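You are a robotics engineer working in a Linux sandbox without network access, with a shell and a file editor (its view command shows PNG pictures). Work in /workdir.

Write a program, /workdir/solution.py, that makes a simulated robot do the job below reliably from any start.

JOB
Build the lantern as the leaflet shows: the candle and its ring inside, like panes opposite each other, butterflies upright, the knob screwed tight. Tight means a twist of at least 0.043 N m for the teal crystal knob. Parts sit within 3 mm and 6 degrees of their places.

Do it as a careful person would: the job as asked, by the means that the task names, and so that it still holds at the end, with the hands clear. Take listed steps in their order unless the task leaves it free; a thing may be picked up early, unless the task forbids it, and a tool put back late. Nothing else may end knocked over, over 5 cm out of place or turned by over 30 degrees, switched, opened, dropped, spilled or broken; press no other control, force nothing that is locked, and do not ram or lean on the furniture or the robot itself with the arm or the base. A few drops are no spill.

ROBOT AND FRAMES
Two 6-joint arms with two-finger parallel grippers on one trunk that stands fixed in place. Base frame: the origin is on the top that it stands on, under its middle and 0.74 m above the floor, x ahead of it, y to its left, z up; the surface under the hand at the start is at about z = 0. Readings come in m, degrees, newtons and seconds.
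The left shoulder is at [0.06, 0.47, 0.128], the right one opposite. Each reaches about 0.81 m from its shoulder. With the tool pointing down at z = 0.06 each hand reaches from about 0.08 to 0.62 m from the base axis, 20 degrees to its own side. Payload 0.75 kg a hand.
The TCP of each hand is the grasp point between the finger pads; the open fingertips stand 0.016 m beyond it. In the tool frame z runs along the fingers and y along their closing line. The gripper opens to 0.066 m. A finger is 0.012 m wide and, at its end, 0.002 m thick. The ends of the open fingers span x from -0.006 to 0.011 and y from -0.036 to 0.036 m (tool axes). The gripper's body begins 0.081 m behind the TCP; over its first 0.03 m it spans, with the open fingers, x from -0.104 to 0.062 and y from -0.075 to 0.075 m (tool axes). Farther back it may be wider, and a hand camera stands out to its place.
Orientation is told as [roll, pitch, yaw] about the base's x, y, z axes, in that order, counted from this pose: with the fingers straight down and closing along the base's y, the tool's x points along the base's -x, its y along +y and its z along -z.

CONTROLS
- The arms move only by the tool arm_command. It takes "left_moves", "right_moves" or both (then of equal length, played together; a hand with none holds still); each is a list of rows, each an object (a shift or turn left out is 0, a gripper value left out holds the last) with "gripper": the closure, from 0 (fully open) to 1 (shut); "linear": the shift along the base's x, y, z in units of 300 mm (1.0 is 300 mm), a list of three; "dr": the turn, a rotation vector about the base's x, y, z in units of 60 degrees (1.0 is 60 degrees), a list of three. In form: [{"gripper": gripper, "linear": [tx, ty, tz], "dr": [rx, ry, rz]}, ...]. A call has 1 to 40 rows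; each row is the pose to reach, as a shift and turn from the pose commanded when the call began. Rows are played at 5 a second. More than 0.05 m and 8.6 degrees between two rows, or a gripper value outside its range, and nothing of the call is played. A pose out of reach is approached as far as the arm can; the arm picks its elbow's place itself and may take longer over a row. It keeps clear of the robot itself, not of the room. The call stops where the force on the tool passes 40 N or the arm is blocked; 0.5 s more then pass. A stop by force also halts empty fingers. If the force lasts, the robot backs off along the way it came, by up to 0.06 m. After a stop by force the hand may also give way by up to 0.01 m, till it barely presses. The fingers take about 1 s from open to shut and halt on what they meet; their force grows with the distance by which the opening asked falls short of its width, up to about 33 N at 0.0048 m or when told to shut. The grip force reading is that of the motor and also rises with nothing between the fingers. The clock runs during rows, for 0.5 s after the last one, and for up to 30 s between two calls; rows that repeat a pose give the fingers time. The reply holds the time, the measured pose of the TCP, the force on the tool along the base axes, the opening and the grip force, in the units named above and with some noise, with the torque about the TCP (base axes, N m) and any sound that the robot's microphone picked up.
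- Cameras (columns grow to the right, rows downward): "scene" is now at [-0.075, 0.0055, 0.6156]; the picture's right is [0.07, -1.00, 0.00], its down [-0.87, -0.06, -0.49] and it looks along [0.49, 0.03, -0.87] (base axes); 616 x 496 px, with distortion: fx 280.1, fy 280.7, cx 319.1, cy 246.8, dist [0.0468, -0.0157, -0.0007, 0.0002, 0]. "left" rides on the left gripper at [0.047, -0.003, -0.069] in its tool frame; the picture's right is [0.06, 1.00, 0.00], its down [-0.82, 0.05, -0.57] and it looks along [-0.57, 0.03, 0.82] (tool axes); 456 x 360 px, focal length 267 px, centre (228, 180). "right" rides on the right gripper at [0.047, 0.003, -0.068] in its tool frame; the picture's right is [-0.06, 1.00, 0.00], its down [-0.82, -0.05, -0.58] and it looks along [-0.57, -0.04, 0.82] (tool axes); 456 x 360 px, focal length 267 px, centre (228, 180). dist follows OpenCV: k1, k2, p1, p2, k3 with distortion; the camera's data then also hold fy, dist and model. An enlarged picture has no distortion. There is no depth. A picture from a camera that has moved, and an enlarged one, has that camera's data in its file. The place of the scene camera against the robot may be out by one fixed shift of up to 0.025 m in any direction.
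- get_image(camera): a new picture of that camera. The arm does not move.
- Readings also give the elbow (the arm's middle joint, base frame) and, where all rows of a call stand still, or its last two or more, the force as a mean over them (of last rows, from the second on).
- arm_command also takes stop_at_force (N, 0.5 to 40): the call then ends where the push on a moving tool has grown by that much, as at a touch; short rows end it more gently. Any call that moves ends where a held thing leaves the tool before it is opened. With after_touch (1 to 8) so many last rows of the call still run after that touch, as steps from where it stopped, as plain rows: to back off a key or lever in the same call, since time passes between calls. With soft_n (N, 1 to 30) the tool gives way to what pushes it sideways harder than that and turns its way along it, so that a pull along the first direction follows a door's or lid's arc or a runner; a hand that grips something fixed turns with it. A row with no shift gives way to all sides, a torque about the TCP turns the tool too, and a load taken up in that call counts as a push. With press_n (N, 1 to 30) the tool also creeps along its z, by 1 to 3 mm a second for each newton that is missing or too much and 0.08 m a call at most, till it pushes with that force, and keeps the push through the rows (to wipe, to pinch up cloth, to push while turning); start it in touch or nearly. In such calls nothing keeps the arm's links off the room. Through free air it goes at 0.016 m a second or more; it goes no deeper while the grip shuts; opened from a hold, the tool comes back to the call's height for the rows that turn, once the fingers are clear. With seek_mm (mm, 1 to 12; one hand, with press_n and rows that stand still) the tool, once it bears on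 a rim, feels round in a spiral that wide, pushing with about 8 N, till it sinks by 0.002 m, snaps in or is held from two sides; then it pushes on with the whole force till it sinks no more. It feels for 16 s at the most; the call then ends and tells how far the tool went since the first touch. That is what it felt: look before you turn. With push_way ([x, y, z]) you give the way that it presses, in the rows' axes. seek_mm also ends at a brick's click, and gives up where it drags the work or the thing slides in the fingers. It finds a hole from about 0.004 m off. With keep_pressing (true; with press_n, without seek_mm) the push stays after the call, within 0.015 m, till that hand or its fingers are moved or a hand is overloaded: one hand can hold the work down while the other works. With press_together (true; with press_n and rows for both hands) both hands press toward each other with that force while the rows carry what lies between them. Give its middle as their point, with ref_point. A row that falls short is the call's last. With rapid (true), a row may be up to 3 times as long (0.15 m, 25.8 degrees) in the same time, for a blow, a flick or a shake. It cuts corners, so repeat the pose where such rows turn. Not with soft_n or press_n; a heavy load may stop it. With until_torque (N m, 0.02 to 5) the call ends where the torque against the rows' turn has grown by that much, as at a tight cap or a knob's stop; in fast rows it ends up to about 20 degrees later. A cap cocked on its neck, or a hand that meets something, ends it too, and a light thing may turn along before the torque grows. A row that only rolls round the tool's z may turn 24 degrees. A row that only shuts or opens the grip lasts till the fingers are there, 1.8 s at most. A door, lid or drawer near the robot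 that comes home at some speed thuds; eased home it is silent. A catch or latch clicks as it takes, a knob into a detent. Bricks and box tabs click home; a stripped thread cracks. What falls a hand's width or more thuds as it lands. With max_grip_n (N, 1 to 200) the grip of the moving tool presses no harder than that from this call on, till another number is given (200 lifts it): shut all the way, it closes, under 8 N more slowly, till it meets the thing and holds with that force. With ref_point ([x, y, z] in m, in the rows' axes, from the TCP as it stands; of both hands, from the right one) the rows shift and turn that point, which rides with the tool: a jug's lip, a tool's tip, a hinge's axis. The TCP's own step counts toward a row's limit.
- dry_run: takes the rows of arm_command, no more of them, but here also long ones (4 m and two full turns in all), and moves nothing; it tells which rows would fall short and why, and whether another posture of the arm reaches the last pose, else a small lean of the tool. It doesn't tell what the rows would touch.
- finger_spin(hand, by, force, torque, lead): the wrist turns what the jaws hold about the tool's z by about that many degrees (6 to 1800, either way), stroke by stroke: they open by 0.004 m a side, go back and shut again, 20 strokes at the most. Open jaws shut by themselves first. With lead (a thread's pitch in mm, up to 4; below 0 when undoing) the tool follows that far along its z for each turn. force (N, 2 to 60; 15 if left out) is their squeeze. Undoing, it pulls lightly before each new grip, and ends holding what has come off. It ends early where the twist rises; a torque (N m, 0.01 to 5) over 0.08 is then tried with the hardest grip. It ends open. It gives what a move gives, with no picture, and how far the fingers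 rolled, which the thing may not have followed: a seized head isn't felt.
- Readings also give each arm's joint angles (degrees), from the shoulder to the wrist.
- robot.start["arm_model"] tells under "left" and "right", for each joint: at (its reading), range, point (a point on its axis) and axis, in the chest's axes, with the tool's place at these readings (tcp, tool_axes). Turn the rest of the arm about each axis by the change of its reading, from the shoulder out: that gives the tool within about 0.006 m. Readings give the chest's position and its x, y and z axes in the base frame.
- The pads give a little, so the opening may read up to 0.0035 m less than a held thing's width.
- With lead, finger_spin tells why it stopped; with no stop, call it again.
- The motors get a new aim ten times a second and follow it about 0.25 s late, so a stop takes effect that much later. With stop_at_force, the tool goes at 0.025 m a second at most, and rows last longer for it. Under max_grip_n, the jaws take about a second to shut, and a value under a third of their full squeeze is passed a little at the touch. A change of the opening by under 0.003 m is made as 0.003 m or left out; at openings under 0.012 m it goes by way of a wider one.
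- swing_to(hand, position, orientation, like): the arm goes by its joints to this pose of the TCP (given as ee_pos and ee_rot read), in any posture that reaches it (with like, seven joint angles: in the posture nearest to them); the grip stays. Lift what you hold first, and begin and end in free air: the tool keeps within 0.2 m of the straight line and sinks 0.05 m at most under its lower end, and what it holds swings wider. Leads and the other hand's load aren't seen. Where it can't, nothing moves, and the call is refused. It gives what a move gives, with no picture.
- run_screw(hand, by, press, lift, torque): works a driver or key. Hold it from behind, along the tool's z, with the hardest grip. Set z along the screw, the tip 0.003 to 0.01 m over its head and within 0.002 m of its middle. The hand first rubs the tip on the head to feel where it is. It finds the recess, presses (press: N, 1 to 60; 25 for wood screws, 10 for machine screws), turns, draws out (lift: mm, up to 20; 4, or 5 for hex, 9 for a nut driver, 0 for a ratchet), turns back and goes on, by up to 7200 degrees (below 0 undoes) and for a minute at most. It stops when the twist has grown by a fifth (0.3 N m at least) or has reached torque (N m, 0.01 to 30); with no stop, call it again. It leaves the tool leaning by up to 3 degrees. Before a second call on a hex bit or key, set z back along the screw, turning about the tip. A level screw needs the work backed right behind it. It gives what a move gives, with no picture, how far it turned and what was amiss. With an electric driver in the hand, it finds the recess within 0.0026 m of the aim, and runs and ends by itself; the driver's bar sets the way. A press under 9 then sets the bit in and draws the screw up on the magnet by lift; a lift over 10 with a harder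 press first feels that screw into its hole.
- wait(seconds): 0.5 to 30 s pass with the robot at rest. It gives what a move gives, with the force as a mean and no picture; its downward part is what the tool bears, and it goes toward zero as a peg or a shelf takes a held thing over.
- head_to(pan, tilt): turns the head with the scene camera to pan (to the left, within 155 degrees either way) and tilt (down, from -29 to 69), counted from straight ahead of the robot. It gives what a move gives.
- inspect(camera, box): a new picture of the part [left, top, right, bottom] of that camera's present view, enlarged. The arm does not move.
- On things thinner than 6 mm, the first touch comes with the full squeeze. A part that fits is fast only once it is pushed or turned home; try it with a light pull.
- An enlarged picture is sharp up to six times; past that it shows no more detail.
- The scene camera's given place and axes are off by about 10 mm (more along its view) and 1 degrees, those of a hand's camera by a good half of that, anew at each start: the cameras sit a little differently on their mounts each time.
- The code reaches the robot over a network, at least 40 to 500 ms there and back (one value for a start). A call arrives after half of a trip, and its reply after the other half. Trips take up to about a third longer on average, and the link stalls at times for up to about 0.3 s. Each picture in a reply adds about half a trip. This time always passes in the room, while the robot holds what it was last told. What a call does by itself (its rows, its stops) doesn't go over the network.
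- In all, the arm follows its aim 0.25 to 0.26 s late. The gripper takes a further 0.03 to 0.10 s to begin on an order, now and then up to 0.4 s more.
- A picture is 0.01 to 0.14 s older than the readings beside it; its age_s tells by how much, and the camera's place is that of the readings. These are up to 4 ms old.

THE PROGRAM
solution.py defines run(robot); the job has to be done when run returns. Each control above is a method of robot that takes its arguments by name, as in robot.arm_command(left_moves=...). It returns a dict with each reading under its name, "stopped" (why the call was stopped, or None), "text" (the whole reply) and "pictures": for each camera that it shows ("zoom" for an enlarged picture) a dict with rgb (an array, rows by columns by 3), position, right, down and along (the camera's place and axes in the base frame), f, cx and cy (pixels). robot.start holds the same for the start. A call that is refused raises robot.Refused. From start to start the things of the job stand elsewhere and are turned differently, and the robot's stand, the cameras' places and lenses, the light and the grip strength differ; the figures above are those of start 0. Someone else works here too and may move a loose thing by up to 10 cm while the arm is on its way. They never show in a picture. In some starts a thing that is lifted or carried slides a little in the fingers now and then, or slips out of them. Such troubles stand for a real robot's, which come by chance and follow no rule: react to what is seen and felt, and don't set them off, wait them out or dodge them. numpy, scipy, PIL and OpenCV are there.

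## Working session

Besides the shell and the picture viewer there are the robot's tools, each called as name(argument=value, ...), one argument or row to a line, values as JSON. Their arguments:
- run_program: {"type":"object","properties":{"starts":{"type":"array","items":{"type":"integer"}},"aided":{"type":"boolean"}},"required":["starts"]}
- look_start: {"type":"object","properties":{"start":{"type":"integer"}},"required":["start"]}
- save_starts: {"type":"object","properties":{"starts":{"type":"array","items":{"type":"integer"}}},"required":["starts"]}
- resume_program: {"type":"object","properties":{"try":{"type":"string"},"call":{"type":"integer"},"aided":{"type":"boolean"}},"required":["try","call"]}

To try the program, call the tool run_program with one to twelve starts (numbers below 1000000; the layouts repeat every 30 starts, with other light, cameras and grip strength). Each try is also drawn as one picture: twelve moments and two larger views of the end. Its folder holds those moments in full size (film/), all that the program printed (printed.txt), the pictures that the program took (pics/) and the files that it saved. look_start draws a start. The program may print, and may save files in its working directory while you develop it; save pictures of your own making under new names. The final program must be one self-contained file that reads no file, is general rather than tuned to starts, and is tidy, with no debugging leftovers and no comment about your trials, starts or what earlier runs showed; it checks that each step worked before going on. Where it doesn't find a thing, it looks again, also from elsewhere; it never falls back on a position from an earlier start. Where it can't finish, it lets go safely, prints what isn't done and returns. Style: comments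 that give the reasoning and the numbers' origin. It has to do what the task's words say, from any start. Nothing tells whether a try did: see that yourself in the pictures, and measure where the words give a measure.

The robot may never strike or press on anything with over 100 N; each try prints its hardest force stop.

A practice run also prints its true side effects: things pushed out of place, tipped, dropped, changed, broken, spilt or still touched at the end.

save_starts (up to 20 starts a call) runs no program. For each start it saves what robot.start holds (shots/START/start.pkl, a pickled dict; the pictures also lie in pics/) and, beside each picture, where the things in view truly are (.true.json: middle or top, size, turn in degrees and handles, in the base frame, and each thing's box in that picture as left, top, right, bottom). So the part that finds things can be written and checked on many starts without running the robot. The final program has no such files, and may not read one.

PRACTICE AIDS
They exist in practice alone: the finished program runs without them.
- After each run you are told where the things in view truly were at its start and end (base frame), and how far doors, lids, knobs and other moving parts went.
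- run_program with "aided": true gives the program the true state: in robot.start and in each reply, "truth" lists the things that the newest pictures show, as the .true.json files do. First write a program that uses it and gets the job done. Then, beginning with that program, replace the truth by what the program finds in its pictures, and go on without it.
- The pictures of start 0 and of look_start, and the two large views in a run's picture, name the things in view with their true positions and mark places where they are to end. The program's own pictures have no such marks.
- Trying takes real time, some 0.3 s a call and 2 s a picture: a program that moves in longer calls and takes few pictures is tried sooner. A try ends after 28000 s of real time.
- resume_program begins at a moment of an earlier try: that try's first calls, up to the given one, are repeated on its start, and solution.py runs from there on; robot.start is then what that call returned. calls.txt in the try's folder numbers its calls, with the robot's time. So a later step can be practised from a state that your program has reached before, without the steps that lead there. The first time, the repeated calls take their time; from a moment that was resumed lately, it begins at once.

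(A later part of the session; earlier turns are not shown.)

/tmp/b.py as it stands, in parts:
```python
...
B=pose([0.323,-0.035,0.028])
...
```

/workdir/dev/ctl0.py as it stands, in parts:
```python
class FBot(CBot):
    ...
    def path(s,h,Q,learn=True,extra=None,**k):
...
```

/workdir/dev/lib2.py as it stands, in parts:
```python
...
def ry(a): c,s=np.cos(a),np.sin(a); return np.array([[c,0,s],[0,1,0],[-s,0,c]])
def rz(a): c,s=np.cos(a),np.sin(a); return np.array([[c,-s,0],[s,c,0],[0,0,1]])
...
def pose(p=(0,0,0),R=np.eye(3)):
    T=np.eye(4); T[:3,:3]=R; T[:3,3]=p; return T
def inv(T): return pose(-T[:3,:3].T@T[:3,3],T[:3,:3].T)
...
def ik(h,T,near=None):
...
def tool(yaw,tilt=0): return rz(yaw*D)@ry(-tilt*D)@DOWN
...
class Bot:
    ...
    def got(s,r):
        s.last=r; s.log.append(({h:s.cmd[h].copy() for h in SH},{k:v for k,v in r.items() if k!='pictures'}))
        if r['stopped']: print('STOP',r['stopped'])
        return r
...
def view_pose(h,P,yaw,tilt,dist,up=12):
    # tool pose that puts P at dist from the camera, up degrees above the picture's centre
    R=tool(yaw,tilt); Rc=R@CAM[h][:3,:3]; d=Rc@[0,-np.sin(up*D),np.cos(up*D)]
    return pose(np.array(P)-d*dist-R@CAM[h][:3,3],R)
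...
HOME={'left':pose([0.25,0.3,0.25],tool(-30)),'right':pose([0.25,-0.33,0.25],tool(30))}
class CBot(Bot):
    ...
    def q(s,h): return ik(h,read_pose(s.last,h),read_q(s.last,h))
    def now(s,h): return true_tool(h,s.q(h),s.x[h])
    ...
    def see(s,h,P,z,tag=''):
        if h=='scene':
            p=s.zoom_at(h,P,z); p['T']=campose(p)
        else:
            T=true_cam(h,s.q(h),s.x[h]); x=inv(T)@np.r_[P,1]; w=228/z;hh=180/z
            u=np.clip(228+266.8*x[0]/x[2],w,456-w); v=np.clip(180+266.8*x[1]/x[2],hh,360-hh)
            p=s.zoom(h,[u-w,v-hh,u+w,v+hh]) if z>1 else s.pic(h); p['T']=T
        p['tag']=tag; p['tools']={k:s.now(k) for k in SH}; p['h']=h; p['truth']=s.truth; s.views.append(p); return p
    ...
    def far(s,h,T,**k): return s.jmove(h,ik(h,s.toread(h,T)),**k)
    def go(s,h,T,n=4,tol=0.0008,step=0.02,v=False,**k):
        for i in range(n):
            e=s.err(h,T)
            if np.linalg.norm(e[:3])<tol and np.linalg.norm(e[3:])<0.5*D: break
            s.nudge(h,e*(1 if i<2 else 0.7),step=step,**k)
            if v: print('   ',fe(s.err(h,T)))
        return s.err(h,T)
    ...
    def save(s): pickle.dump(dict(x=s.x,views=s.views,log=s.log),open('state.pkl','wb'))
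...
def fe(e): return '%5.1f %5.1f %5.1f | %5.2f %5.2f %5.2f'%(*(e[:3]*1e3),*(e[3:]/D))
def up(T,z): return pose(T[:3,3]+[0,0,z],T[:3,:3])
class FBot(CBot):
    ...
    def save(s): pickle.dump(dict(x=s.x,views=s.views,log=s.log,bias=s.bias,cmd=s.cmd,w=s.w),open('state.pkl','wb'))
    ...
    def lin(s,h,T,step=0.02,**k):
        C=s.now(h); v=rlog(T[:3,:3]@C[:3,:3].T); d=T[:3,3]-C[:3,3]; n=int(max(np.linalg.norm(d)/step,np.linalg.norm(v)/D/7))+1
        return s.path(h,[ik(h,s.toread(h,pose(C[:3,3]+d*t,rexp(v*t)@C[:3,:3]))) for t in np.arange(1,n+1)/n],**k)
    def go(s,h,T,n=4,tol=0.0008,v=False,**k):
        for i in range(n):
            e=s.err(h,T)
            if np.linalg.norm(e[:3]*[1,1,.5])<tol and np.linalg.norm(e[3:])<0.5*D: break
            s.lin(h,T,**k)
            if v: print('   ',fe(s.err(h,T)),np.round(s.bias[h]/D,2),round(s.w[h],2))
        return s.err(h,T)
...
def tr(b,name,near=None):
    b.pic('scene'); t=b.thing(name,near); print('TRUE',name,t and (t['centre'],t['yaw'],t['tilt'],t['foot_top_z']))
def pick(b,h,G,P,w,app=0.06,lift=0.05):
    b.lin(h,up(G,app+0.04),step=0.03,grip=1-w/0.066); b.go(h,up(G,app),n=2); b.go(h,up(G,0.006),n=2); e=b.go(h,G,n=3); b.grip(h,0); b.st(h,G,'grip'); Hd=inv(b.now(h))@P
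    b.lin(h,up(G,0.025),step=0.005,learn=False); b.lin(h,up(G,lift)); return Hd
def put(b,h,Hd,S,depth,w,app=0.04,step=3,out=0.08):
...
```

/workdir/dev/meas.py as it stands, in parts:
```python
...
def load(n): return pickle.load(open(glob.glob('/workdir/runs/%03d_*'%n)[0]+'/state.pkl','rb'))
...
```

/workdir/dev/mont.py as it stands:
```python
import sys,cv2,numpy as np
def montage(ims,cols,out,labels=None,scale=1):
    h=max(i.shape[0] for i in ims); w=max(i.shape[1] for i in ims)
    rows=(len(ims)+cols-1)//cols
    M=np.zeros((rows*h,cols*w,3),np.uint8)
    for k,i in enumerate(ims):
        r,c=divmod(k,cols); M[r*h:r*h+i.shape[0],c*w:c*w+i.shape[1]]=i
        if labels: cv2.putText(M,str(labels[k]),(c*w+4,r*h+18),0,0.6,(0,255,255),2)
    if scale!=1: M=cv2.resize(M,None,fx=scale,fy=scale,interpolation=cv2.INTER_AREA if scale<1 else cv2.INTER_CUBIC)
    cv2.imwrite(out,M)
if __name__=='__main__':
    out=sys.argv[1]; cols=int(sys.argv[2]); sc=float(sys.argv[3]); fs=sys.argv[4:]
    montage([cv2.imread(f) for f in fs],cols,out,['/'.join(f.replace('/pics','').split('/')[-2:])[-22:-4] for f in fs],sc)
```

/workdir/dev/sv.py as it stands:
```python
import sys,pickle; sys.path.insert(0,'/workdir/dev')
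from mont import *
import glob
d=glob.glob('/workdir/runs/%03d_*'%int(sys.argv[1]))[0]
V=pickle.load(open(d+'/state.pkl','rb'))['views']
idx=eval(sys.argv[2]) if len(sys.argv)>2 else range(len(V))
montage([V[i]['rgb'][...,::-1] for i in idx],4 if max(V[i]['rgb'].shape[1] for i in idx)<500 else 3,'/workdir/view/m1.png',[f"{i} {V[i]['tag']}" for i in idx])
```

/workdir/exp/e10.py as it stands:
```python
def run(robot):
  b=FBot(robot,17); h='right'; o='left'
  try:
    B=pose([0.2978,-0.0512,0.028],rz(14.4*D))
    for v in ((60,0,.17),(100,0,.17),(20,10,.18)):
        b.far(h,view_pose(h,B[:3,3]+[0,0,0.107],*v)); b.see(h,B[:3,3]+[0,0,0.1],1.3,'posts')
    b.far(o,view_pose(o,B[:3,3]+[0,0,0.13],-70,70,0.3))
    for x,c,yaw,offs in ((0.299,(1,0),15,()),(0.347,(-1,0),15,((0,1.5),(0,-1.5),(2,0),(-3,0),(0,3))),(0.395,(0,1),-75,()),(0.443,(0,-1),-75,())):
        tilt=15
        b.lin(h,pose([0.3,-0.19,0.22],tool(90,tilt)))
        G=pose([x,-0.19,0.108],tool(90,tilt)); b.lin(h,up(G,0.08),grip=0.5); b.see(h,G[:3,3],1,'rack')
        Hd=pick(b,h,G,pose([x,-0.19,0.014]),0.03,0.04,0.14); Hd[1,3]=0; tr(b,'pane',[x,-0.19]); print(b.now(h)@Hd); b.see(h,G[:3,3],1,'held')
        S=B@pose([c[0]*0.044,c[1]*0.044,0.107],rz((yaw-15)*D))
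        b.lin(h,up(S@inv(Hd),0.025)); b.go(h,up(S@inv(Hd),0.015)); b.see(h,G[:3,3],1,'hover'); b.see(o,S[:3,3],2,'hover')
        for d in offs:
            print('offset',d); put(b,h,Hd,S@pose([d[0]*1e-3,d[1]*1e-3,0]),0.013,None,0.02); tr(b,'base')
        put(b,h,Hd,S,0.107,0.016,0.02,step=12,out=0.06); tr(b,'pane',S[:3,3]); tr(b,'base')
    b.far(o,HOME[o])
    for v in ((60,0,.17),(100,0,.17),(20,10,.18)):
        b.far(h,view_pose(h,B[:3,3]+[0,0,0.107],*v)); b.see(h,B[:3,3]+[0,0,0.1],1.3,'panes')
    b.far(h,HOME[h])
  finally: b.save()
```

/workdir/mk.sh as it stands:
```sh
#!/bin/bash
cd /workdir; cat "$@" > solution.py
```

View /workdir/view/m1.png

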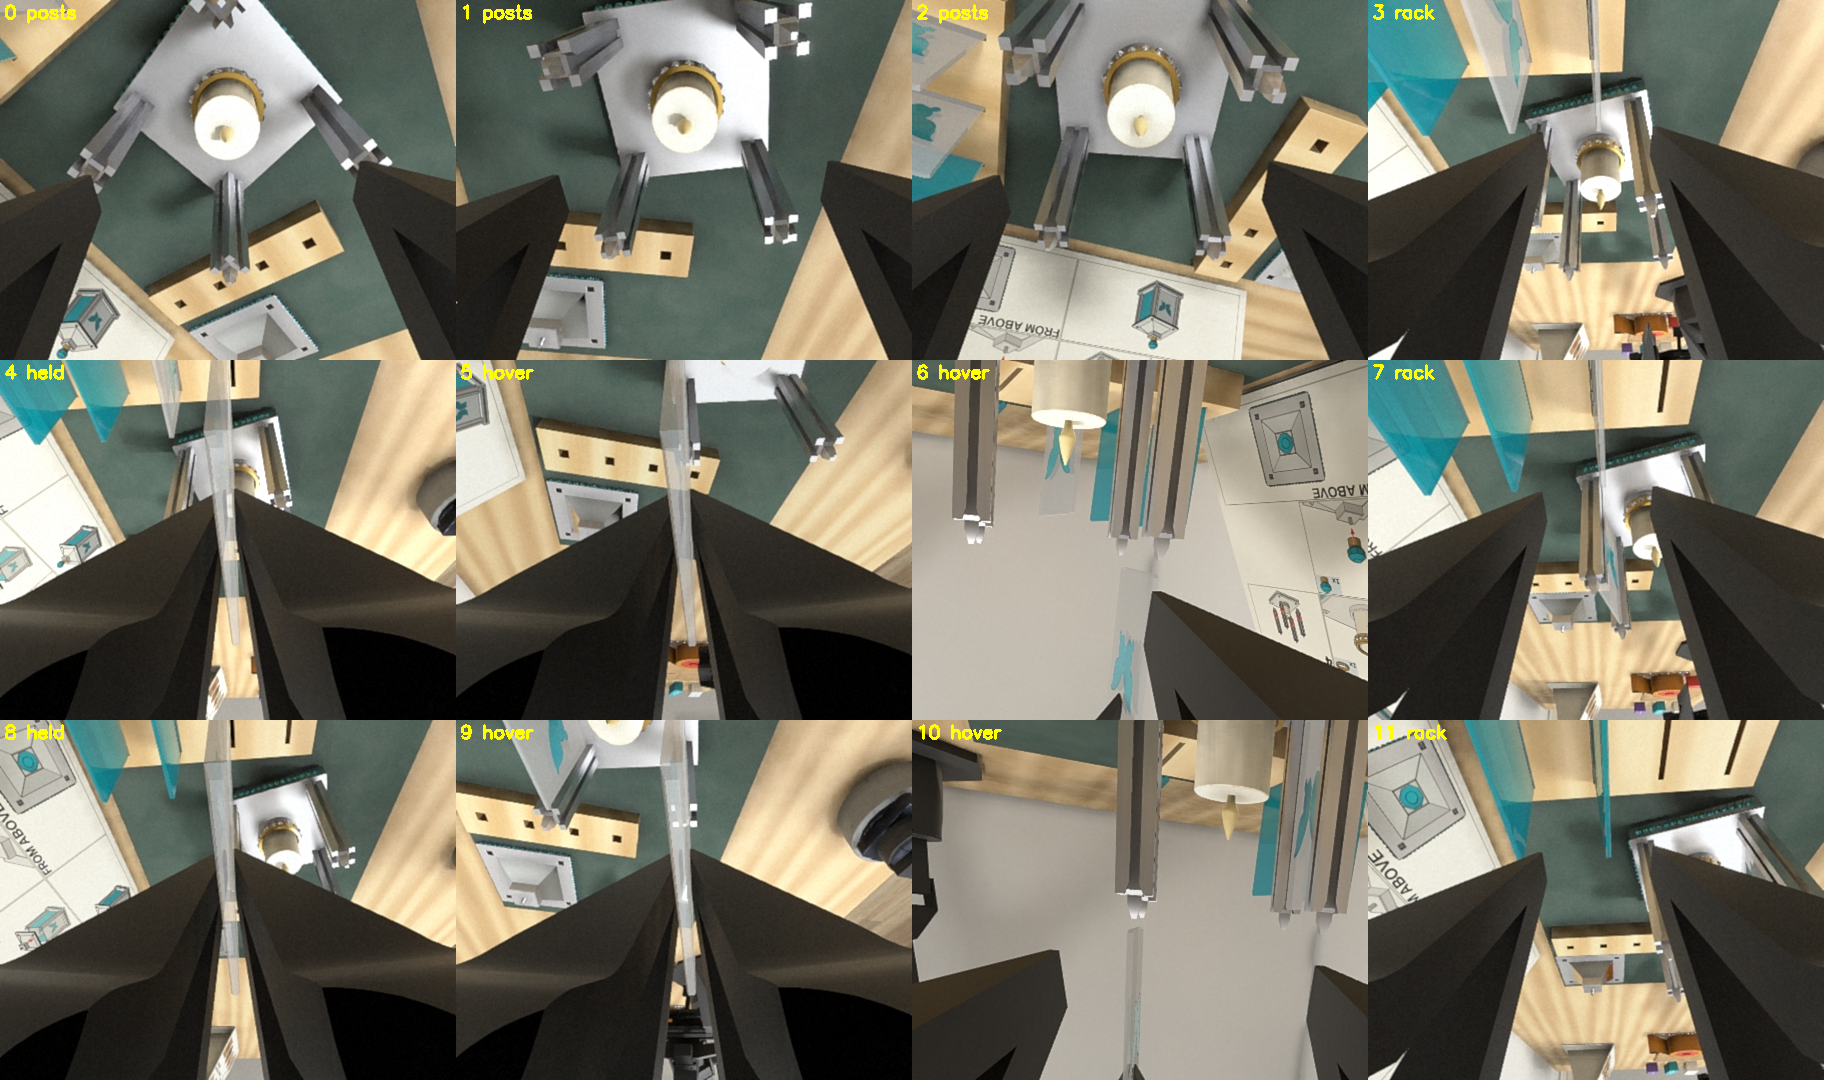

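View /workdir/runs/019_start22/film.png

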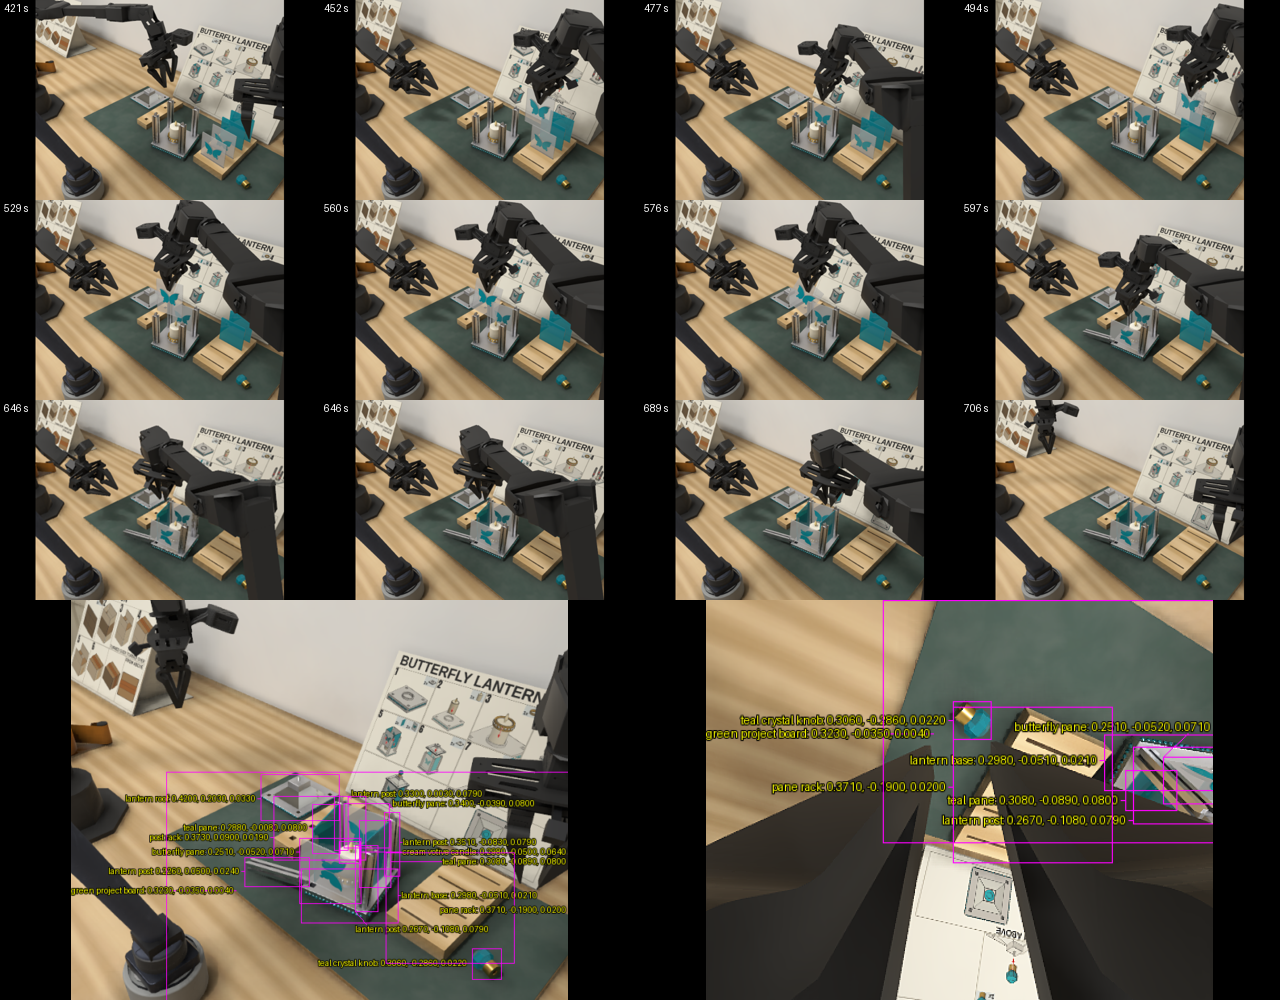

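```bash
cd /workdir && sed -i 's/((0,1.5),(0,-1.5),(2,0),(-3,0),(0,3))/()/' exp/e10.py && python - <<'E'
s=open('/workdir/exp/e10.py').read()
s=s.replace("""    b.far(h,HOME[h])
  finally""","""    b.far(h,HOME[h])
    b.far(h,view_pose(h,B[:3,3]+[0,0,0.12],60,60,0.25))
    G=pose([0.42,0.203,0.05],tool(0,25))@pose([0,0,0]); G[:3,3]+=[-0.005,0,0]
    Hd=pick(b,o,G,pose([0.42,0.203,0.008]),0.05,0.06,0.17); Hd[1,3]=0; tr(b,'roof'); print(b.now(o)@Hd); b.see(o,G[:3,3],1,'roofheld')
    S=B@pose([0,0,0.116],rz(-90*D)); b.lin(o,up(S@inv(Hd),0.03)); b.go(o,up(S@inv(Hd),0.01)); tr(b,'roof'); print(b.now(o)@Hd); b.see(o,G[:3,3],1,'roofhover'); b.see(h,S[:3,3],1.5,'roofhover')
    put(b,o,Hd,S,0.009,0.05,0.01,out=0.04); tr(b,'roof'); b.see(o,G[:3,3],1,'roofon'); b.see(h,S[:3,3],1.5,'roofon')
    b.far(o,HOME[o]); b.far(h,HOME[h])
  finally""")
open('/workdir/exp/e10.py','w').write(s)
E
./mk.sh dev/lib2.py exp/e10.py
```

```text
(no output)
```

resume_program(
  try="017_start22",
  call=388,
  aided=true,
)

```text
start 22: the program ran to its end; ended at 681 s after 247 calls; force stops 0; side effects: none; picture: runs/020_start22/film.png
truly, at the start (base frame, m): lantern base middle [0.323, -0.035, 0.021], turned -90.0 degrees; cream votive candle middle [0.231, 0.196, 0.045], turned -7.0 degrees; gold candle ring middle [0.217, 0.022, 0.014], turned 137.0 degrees; lantern post middle [0.301, 0.09, 0.082], turned -90.0 degrees; butterfly pane middle [0.299, -0.19, 0.066], turned -90.0 degrees; lantern post middle [0.349, 0.09, 0.082], turned -90.0 degrees; teal pane middle [0.395, -0.19, 0.066], turned -90.0 degrees; lantern post middle [0.397, 0.09, 0.082], turned -90.0 degrees; butterfly pane middle [0.347, -0.19, 0.066], turned -90.0 degrees; lantern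 post middle [0.445, 0.09, 0.082], turned -90.0 degrees; teal pane middle [0.443, -0.19, 0.066], turned -90.0 degrees; lantern roof middle [0.42, 0.203, 0.033], turned -90.0 degrees; teal crystal knob middle [0.306, -0.286, 0.022], turned -107.0 degrees; post rack middle [0.373, 0.09, 0.019], turned -90.0 degrees; green project board middle [0.323, -0.035, 0.004], turned -90.0 degrees; pane rack middle [0.373, -0.19, 0.02], turned -90.0 degrees
truly, at the end (base frame, m): lantern base middle [0.298, -0.051, 0.021], turned -76.0 degrees; lantern post middle [0.244, -0.019, 0.079], turned -165.0 degrees; lantern post middle [0.266, -0.105, 0.079], turned -166.0 degrees; lantern post middle [0.352, -0.083, 0.079], turned -166.0 degrees; butterfly pane middle [0.256, -0.062, 0.08], turned -75.0 degrees; teal pane middle [0.309, -0.095, 0.08], turned -166.0 degrees; lantern roof middle [0.298, -0.051, 0.159], turned -166.0 degrees; teal crystal knob middle [0.306, -0.286, 0.022], turned -108.0 degrees; pane rack middle [0.371, -0.19, 0.02], turned -90.0 degrees; post rack middle [0.373, 0.09, 0.019], turned -90.0 degrees; green project board middle [0.323, -0.035, 0.004], turned -90.0 degrees
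062, 0.08], -75.0, 0, [0.028, 0.132])
TRUE base ([0.298, -0.051, 0.021], -76.0, 0, [0.008, 0.034])
   grip   0.3  -0.4   0.3 | -0.12 -0.08 -0.07 lag [ 0.01  1.77 -0.29  0.01  0.01 -0.11] [8.4, 5.2, -0.2] 0.002 []
TRUE pane ([0.398, -0.191, 0.202], -90.0, 0, [0.149, 0.254])
[[ 0.9999  0.011  -0.0009  0.3982]
 [-0.011   0.9999  0.003  -0.1911]
 [ 0.001  -0.003   1.      0.1484]
 [ 0.      0.      0.      1.    ]]
  hover   1.6  -0.2   0.1 | -0.06  0.06 -0.12
   0:-2.0(-0.5 -1.4) -3:-3.8(-1.7 -1.8) -6:-5.6(-2.0 -1.9) -9:-8.7(-1.7 -1.5) -21:-20.4(-1.5 -1.2) -33:-31.3(-1.3 -1.4) -45:-43.7(-0.8 -0.5) -57:-53.5(-0.8 -1.2) -69:-64.0(-1.5 -0.1) -81:-80.0(-1.3 -1.1) -93:-91.4(-1.4 -1.3) -105:-104.5(-1.3 -0.4) -108:-104.7(-1.4 -0.5)
TRUE pane ([0.288, -0.008, 0.08], -165.0, 0, [0.028, 0.132])
TRUE base ([0.298, -0.051, 0.021], -76.0, 0, [0.008, 0.034])
   grip  -1.8   0.2  -2.1 | -0.15  0.15  0.08 lag [-0.21  2.35 -0.17  0.27  0.31 -0.17] [8.1, 5.1, -1.1] 0.0017 []
TRUE pane ([0.444, -0.188, 0.201], -90.0, 0, [0.149, 0.253])
[[ 0.9999  0.0093  0.0058  0.4439]
 [-0.0093  0.9999  0.0055 -0.1885]
 [-0.0058 -0.0056  1.      0.1485]
 [ 0.      0.      0.      1.    ]]
  hover  -0.3  -0.1  -0.3 | -0.28  0.16 -0.08
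   0:1.3(-0.1 -0.2) -3:0.5(-0.2 -0.3) -6:-4.0(-0.1 0.4) -9:-9.2(0.2 0.6) -21:-18.4(-0.2 0.5) -33:-30.8(-0.4 -1.0) -45:-40.4(-0.4 -0.8) -57:-55.3(-0.1 -1.1) -69:-65.1(-0.1 -0.5) -81:-79.3(-0.4 -0.5) -93:-91.8(-0.8 0.1) -105:-103.0(-0.6 0.5) -108:-106.0(-0.6 0.7)
TRUE pane ([0.309, -0.095, 0.08], -166.0, 0, [0.028, 0.132])
TRUE base ([0.298, -0.051, 0.021], -76.0, 0, [0.008, 0.034])
STOP stopped in row 9 (right hand): the arm was blocked (upper arm on something outside); the commanded pose is now the measured one
   grip  -0.6   0.6  -1.3 |  0.12  0.22  0.17 lag [ 0.1  -0.1  -0.31  0.05  0.    0.11] [1.3, -3.7, 9.8] 0.0314 ['hardest press of base, trunk or arm so far: 67 N', 'stops so far: 1']
TRUE roof ([0.414, 0.2, 0.202], -91.0, 1, [0.176, 0.228])
[[ 0.9997  0.0185  0.0142  0.414 ]
 [-0.0185  0.9998  0.0022  0.2005]
 [-0.0141 -0.0024  0.9999  0.1767]
 [ 0.      0.      0.      1.    ]]
TRUE roof ([0.295, -0.049, 0.175], -165.0, 1, [0.149, 0.202])
[[ 0.2467  0.9691  0.0077  0.296 ]
 [-0.9691  0.2468 -0.0032 -0.0504]
 [-0.005  -0.0067  1.      0.1524]
 [ 0.      0.      0.      1.    ]]
  hover   0.4   0.1   0.4 | -0.05 -0.14 -0.25
   0:2.6(0.5 0.2) -3:-1.5(-0.0 0.9) -6:-2.8(-0.0 0.6) -9:-4.8(-0.6 0.7)
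TRUE roof ([0.298, -0.051, 0.159], -166.0, 0, [0.134, 0.184])
```

```bash
cd /workdir && tail -1 runs/020_start22/calls.txt; cat > /tmp/r2.py <<'E'
import sys; sys.path.insert(0,'/workdir/dev')
from meas import *
st=load(20)
for c,r in st['log']:
    if r['stopped']: print(r['text'])
print(len(st['views']))
E
python /tmp/r2.py; python dev/sv.py 20 "range(19,27)"
```

```text
635 680.9 s arm_command
time_s: 645.0
left_ee_pos: [0.2458, 0.3026, 0.2512]
left_ee_rot: [1.3, -2.4, -33.4]
left_contact_force: [0.1, 1.5, 0.5]
left_moment: [-0.12, -0.13, 0.03]
left_opening: 0.0403
left_finger_force: 0.2
left_joint angles: [43.4, -21.9, 0.0, 107.6, -1.7, 92.2, 9.9]
left_elbow: [0.019, 0.5089, 0.429]
right_ee_pos: [0.2539, -0.2271, 0.1795]
right_ee_rot: [1.8, -42.1, 45.2]
right_contact_force: [-2.0, -3.5, -7.0]
right_moment: [0.22, -0.24, 0.02]
right_opening: 0.0158
right_finger_force: 0.1
right_joint angles: [54.0, -32.3, 0.0, 138.9, -7.8, 31.7, 13.2]
right_elbow: [-0.005, -0.559, 0.413]
right joints allow a turn about the tool's z of: [160.0, -190.0]
the right upper arm leant on something, up to 67 N
chest position: [0.0, 0.0001, 0.1282]
chest axes: [[1.0, 0.0, 0.0], [0.0, 1.0, 0.0], [0.0, 0.0, 1.0]]
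hardest press of base, trunk or arm so far: 67 N
stops so far: 1
stopped in row 9 (right hand): the arm was blocked (upper arm on something outside); the commanded pose is now the measured one
27
```

View /workdir/view/m1.png

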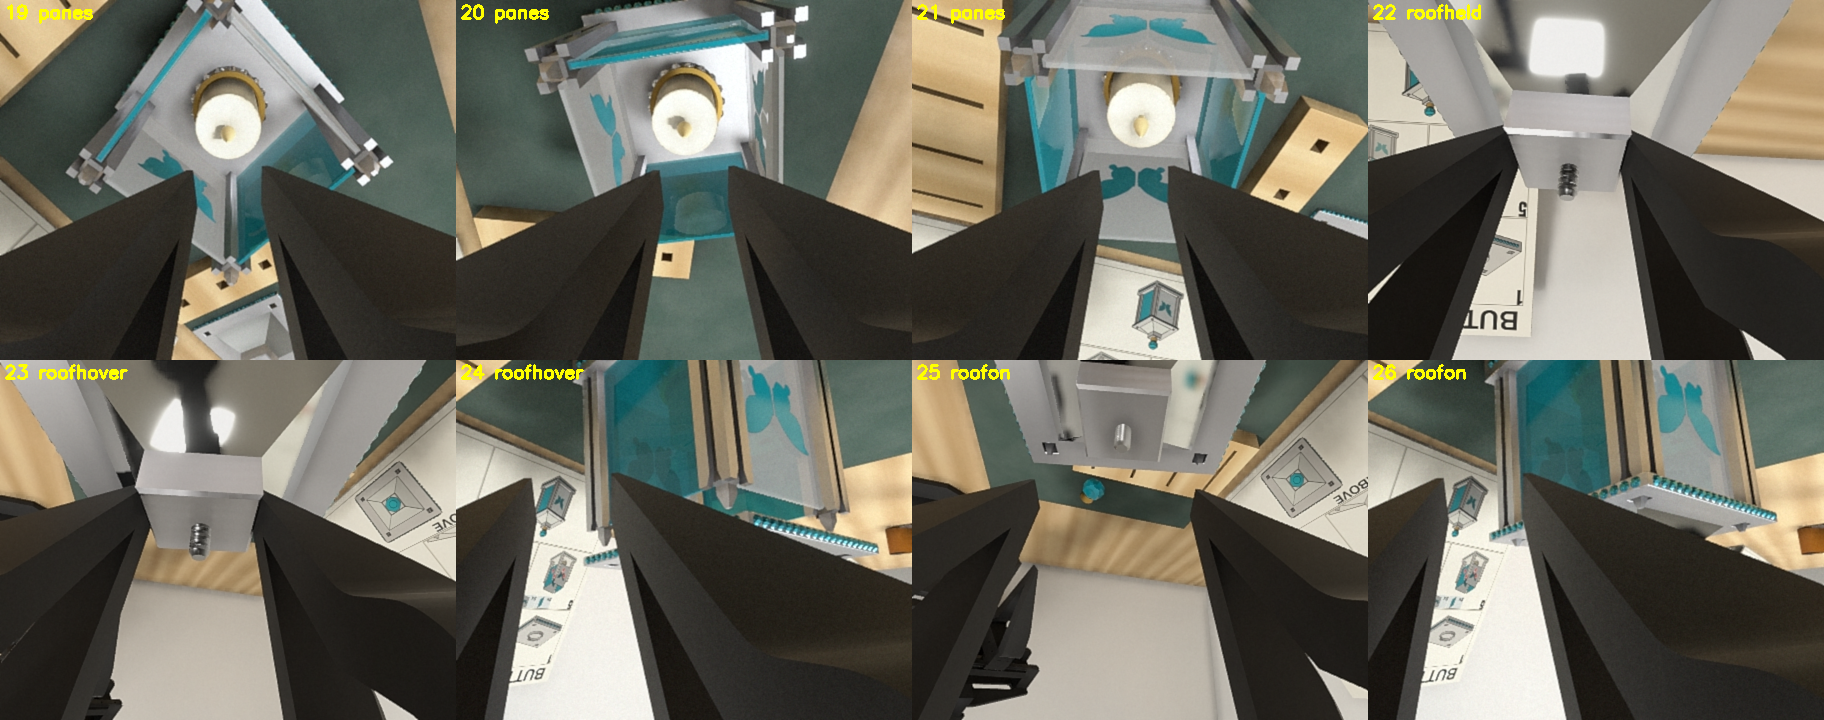

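View /workdir/runs/020_start22/film.png

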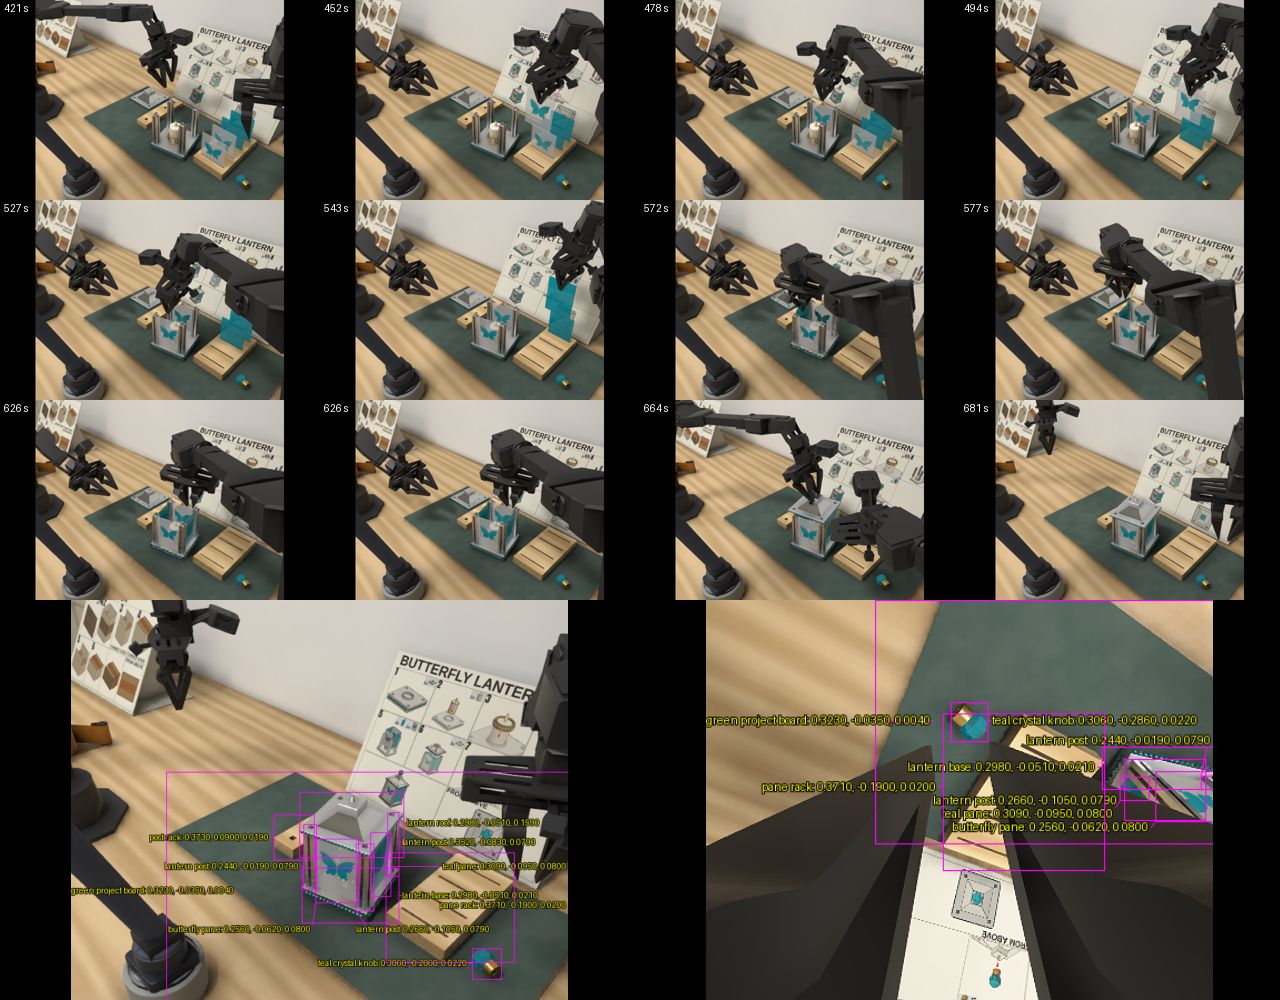

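```bash
cd /workdir
cat > exp/e11.py <<'E'
def run(robot):
  b=FBot(robot,20); h='right'; o='left'
  try:
    B=pose([0.2978,-0.0512,0.028],rz(14.4*D))
    a=rz(-108*D)[:,0]; C=np.array([0.306,-0.286,0.0215]); K=pose(C+a*0.017,rz(-108*D)@ry(-90*D))   # z from collar end to tip
    print(K)
    R=tool(-108,35); G=pose(C-a*0.0065-R[:,2]*0.009,R)
    b.far(h,up(G,0.2),grip=0.3); print(b.q(h)/D)
    b.lin(h,up(G,0.1)); b.see(h,C,1,'above')
    Hd=pick(b,h,G,K,0.045,0.04,0.2); Hd[1,3]=0; b.see(h,C,1,'held'); tr(b,'knob')
    S=pose([0.2978,-0.0512,0.184]); 
    for y in np.arange(0,360,5):
        T=S@pose(R=rz(y*D))@inv(Hd)
        if abs(np.arctan2(T[1,2],T[0,2])/D-25)<3: break
    S=S@pose(R=rz(y*D)); print(T,ik(h,T)/D)
    b.far(h,pose([0.27,-0.2,0.27],T[:3,:3])@pose([0,0,0.06])); b.far(o,view_pose(o,S[:3,3],-70,45,0.25),grip=0)
    b.lin(h,up(T,0.03)); b.go(h,up(T,0.005)); b.see(h,S[:3,3],1,'hover'); b.see(o,S[:3,3],5,'hover'); tr(b,'knob')
    put(b,h,Hd,S,0.011,0.045,0.01,out=0.0); tr(b,'knob'); b.see(h,S[:3,3],1,'on'); b.see(o,S[:3,3],5,'on')
    b.lin(h,b.now(h)@pose([0,0,-0.04])); tr(b,'knob'); b.see(o,S[:3,3],5,'on')
  finally: b.save()
E
cat > /tmp/r1.py <<'E'
import sys; sys.path.insert(0,'/workdir/dev')
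from lib2 import *
h='right'
a=rz(-108*D)[:,0]; C=np.array([0.306,-0.286,0.0215]); K=pose(C+a*0.017,rz(-108*D)@ry(-90*D))
R=tool(-108,35); G=pose(C-a*0.0065-R[:,2]*0.009,R); print(K,G,ik(h,G)/D,ik(h,up(G,.2))/D)
Hd=inv(G)@K; S=pose([0.2978,-0.0512,0.184])
for y in np.arange(0,360,20):
    T=S@pose(R=rz(y*D))@inv(Hd); q=ik(h,T); print(y,T[:3,2],T[:3,0],None if q is None else np.round(q/D))
print(ik('left',view_pose('left',S[:3,3],-70,45,0.25))/D)
E
python /tmp/r1.py
```

```text
[[-0.      0.9511  0.309   0.3007]
 [-0.     -0.309   0.9511 -0.3022]
 [ 1.      0.      0.      0.0215]
 [ 0.      0.      0.      1.    ]] [[ 0.2531  0.9511 -0.1772  0.3096]
 [ 0.7791 -0.309  -0.5455 -0.2749]
 [-0.5736  0.     -0.8192  0.0289]
 [ 0.      0.      0.      1.    ]] [ 46.8537  24.6544 103.0008 -14.1647  84.8731 160.2589] [ 46.8537  11.3266  82.0983 -16.0229 117.9922 151.2904]
0 [-0.8192  0.     -0.5736] [-0.5736 -0.      0.8192] None
20 [-0.7698 -0.2802 -0.5736] [-0.539  -0.1962  0.8192] None
40 [-0.6275 -0.5265 -0.5736] [-0.4394 -0.3687  0.8192] None
60 [-0.4096 -0.7094 -0.5736] [-0.2868 -0.4967  0.8192] None
80 [-0.1422 -0.8067 -0.5736] [-0.0996 -0.5649  0.8192] None
100 [ 0.1422 -0.8067 -0.5736] [ 0.0996 -0.5649  0.8192] None
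120 [ 0.4096 -0.7094 -0.5736] [ 0.2868 -0.4967  0.8192] None
140 [ 0.6275 -0.5265 -0.5736] [ 0.4394 -0.3687  0.8192] [ 79.  40.  48. -52. 114. -74.]
160 [ 0.7698 -0.2802 -0.5736] [ 0.539  -0.1962  0.8192] [ 81.  26.  72. -54.  94. -77.]
180 [ 0.8192 -0.     -0.5736] [ 0.5736 -0.      0.8192] [ 81.  15.  90. -57.  74. -83.]
200 [ 0.7698  0.2802 -0.5736] [0.539  0.1962 0.8192] [ 78.   5. 104. -60.  54. -92.]
220 [ 0.6275  0.5265 -0.5736] [0.4394 0.3687 0.8192] [  71.   -3.  113.  -55.   31. -110.]
240 [ 0.4096  0.7094 -0.5736] [0.2868 0.4967 0.8192] [  61.   -6.  116.   -2.   14. -178.]
260 [ 0.1422  0.8067 -0.5736] [0.0996 0.5649 0.8192] [ 50.  -3. 113.  54.  30. 112.]
280 [-0.1422  0.8067 -0.5736] [-0.0996  0.5649  0.8192] [ 43.   4. 104.  60.  53.  93.]
300 [-0.4096  0.7094 -0.5736] [-0.2868  0.4967  0.8192] [40. 14. 91. 57. 74. 83.]
320 [-0.6275  0.5265 -0.5736] [-0.4394  0.3687  0.8192] [40. 26. 73. 54. 93. 77.]
340 [-0.7698  0.2802 -0.5736] [-0.539   0.1962  0.8192] [ 42.  40.  49.  52. 113.  74.]
[-61.4802 -14.253  109.7825  -9.3473  40.1654  13.2161]
```

```bash
cd /workdir && sed -i 's/-25)<3: break/-20)<3: break/; s/b.far(h,pose(\[0.27,-0.2,0.27\],T\[:3,:3\])@pose(\[0,0,0.06\]))/b.far(h,HOME[h]); b.far(h,pose([0.29,-0.12,0.26],T[:3,:3]))/' exp/e11.py && ./mk.sh dev/lib2.py exp/e11.py
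```

```text
(no output)
```

resume_program(
  try="020_start22",
  call=635,
  aided=true,
)

```text
start 22: the program ran to its end; ended at 736 s after 52 calls; force stops 0; side effects: none; picture: runs/021_start22/film.png
truly, at the start (base frame, m): lantern base middle [0.323, -0.035, 0.021], turned -90.0 degrees; cream votive candle middle [0.231, 0.196, 0.045], turned -7.0 degrees; gold candle ring middle [0.217, 0.022, 0.014], turned 137.0 degrees; lantern post middle [0.301, 0.09, 0.082], turned -90.0 degrees; butterfly pane middle [0.299, -0.19, 0.066], turned -90.0 degrees; lantern post middle [0.349, 0.09, 0.082], turned -90.0 degrees; teal pane middle [0.395, -0.19, 0.066], turned -90.0 degrees; lantern post middle [0.397, 0.09, 0.082], turned -90.0 degrees; butterfly pane middle [0.347, -0.19, 0.066], turned -90.0 degrees; lantern post middle [0.445, 0.09, 0.082], turned -90.0 degrees; teal pane middle [0.443, -0.19, 0.066], turned -90.0 degrees; lantern roof middle [0.42, 0.203, 0.033], turned -90.0 degrees; teal crystal knob middle [0.306, -0.286, 0.022], turned -107.0 degrees; post rack middle [0.373, 0.09, 0.019], turned -90.0 degrees; green project board middle [0.323, -0.035, 0.004], turned -90.0 degrees; pane rack middle [0.373, -0.19, 0.02], turned -90.0 degrees
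truly, at the end (base frame, m): lantern base middle [0.298, -0.051, 0.021], turned -76.0 degrees; cream votive candle middle [0.298, -0.051, 0.064], turned -23.0 degrees; gold candle ring middle [0.298, -0.051, 0.04], turned 92.0 degrees; lantern post middle [0.244, -0.019, 0.079], turned -165.0 degrees; butterfly pane middle [0.341, -0.04, 0.08], turned -76.0 degrees; lantern post middle [0.266, -0.105, 0.079], turned -166.0 degrees; teal pane middle [0.288, -0.008, 0.08], turned -165.0 degrees; lantern post middle [0.352, -0.084, 0.079], turned -166.0 degrees; butterfly pane middle [0.256, -0.062, 0.08], turned -75.0 degrees; lantern post middle [0.33, 0.002, 0.079], turned -166.0 degrees; teal pane middle [0.309, -0.095, 0.08], turned -166.0 degrees; lantern roof middle [0.298, -0.051, 0.159], turned -166.0 degrees; teal crystal knob middle [0.298, -0.051, 0.197], turned -161.0 degrees; green project board middle [0.323, -0.035, 0.004], turned -90.0 degrees; pane rack middle [0.371, -0.19, 0.02], turned -90.0 degrees; post rack middle [0.373, 0.09, 0.019], turned -90.0 degrees
[[-0.      0.9511  0.309   0.3007]
 [-0.     -0.309   0.9511 -0.3022]
 [ 1.      0.      0.      0.0215]
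 [ 0.      0.      0.      1.    ]]
[ 46.9171  12.7444  79.9151 -16.7942 121.5106 153.401 ]
   grip   0.5  -0.3   0.8 | -0.02  0.11  0.19 lag [ 0.07  0.06  0.29 -0.03 -0.23  0.24] [-6.9, -6.4, 1.8] 0.0257 ['hardest press of base, trunk or arm so far: 67 N', 'stops so far: 1']
TRUE knob ([0.31, -0.282, 0.222], -152.0, 90, [0.208, 0.236])
[[ 0.5395  0.3404  0.7701  0.2917]
 [ 0.1924 -0.9403  0.2808 -0.0535]
 [ 0.8197 -0.0033 -0.5727  0.2128]
 [ 0.      0.      0.      1.    ]] [ 77.8195   4.7247 103.7024 -59.7024  53.4447 -91.9474]
TRUE knob ([0.297, -0.052, 0.202], -160.0, 2, [0.185, 0.22])
  hover   0.3   0.5   1.7 |  0.17 -0.08 -0.09
   0:1.0(-0.2 -0.2) -3:-1.5(-0.5 -0.5) -6:-2.3(-0.4 -0.5) -9:-2.9(-1.3 -0.9)
TRUE knob ([0.298, -0.051, 0.197], -161.0, 0, [0.18, 0.214])
TRUE knob ([0.298, -0.051, 0.197], -161.0, 0, [0.18, 0.214])
```

```bash
cd /workdir && tail -1 runs/021_start22/calls.txt; python dev/sv.py 21; cat > exp/e12.py <<'E'
def run(robot):
  b=FBot(robot,21); h='right'; o='left'
  def show(r):
    print([l for l in r['text'].split('\n') if not l.startswith(('left','chest','right_elbow','hardest','stops'))]); tr(b,'knob'); tr(b,'roof'); b.see(o,[0.2978,-0.0512,0.184],5,'on')
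  try:
    G=pose([0.2978,-0.0512,0.211],tool(19,0))
    b.lin(h,up(b.now(h),0.03)); b.far(h,up(G,0.04)); b.see(h,G[:3,3],1,'above'); b.go(h,up(G,0.025)); b.go(h,up(G,0.005)); print(fe(b.go(h,G))); b.see(h,G[:3,3],1,'at')
    for i in range(4):
        t=time.time(); r=b.got(robot.finger_spin(hand=h,by=360,force=15,lead=1.5)); print(time.time()-t); show(r); b.see(h,G[:3,3],1,'at')
  finally: b.save()
E
./mk.sh dev/lib2.py exp/e12.py
```

```text
687 735.7 s inspect
```

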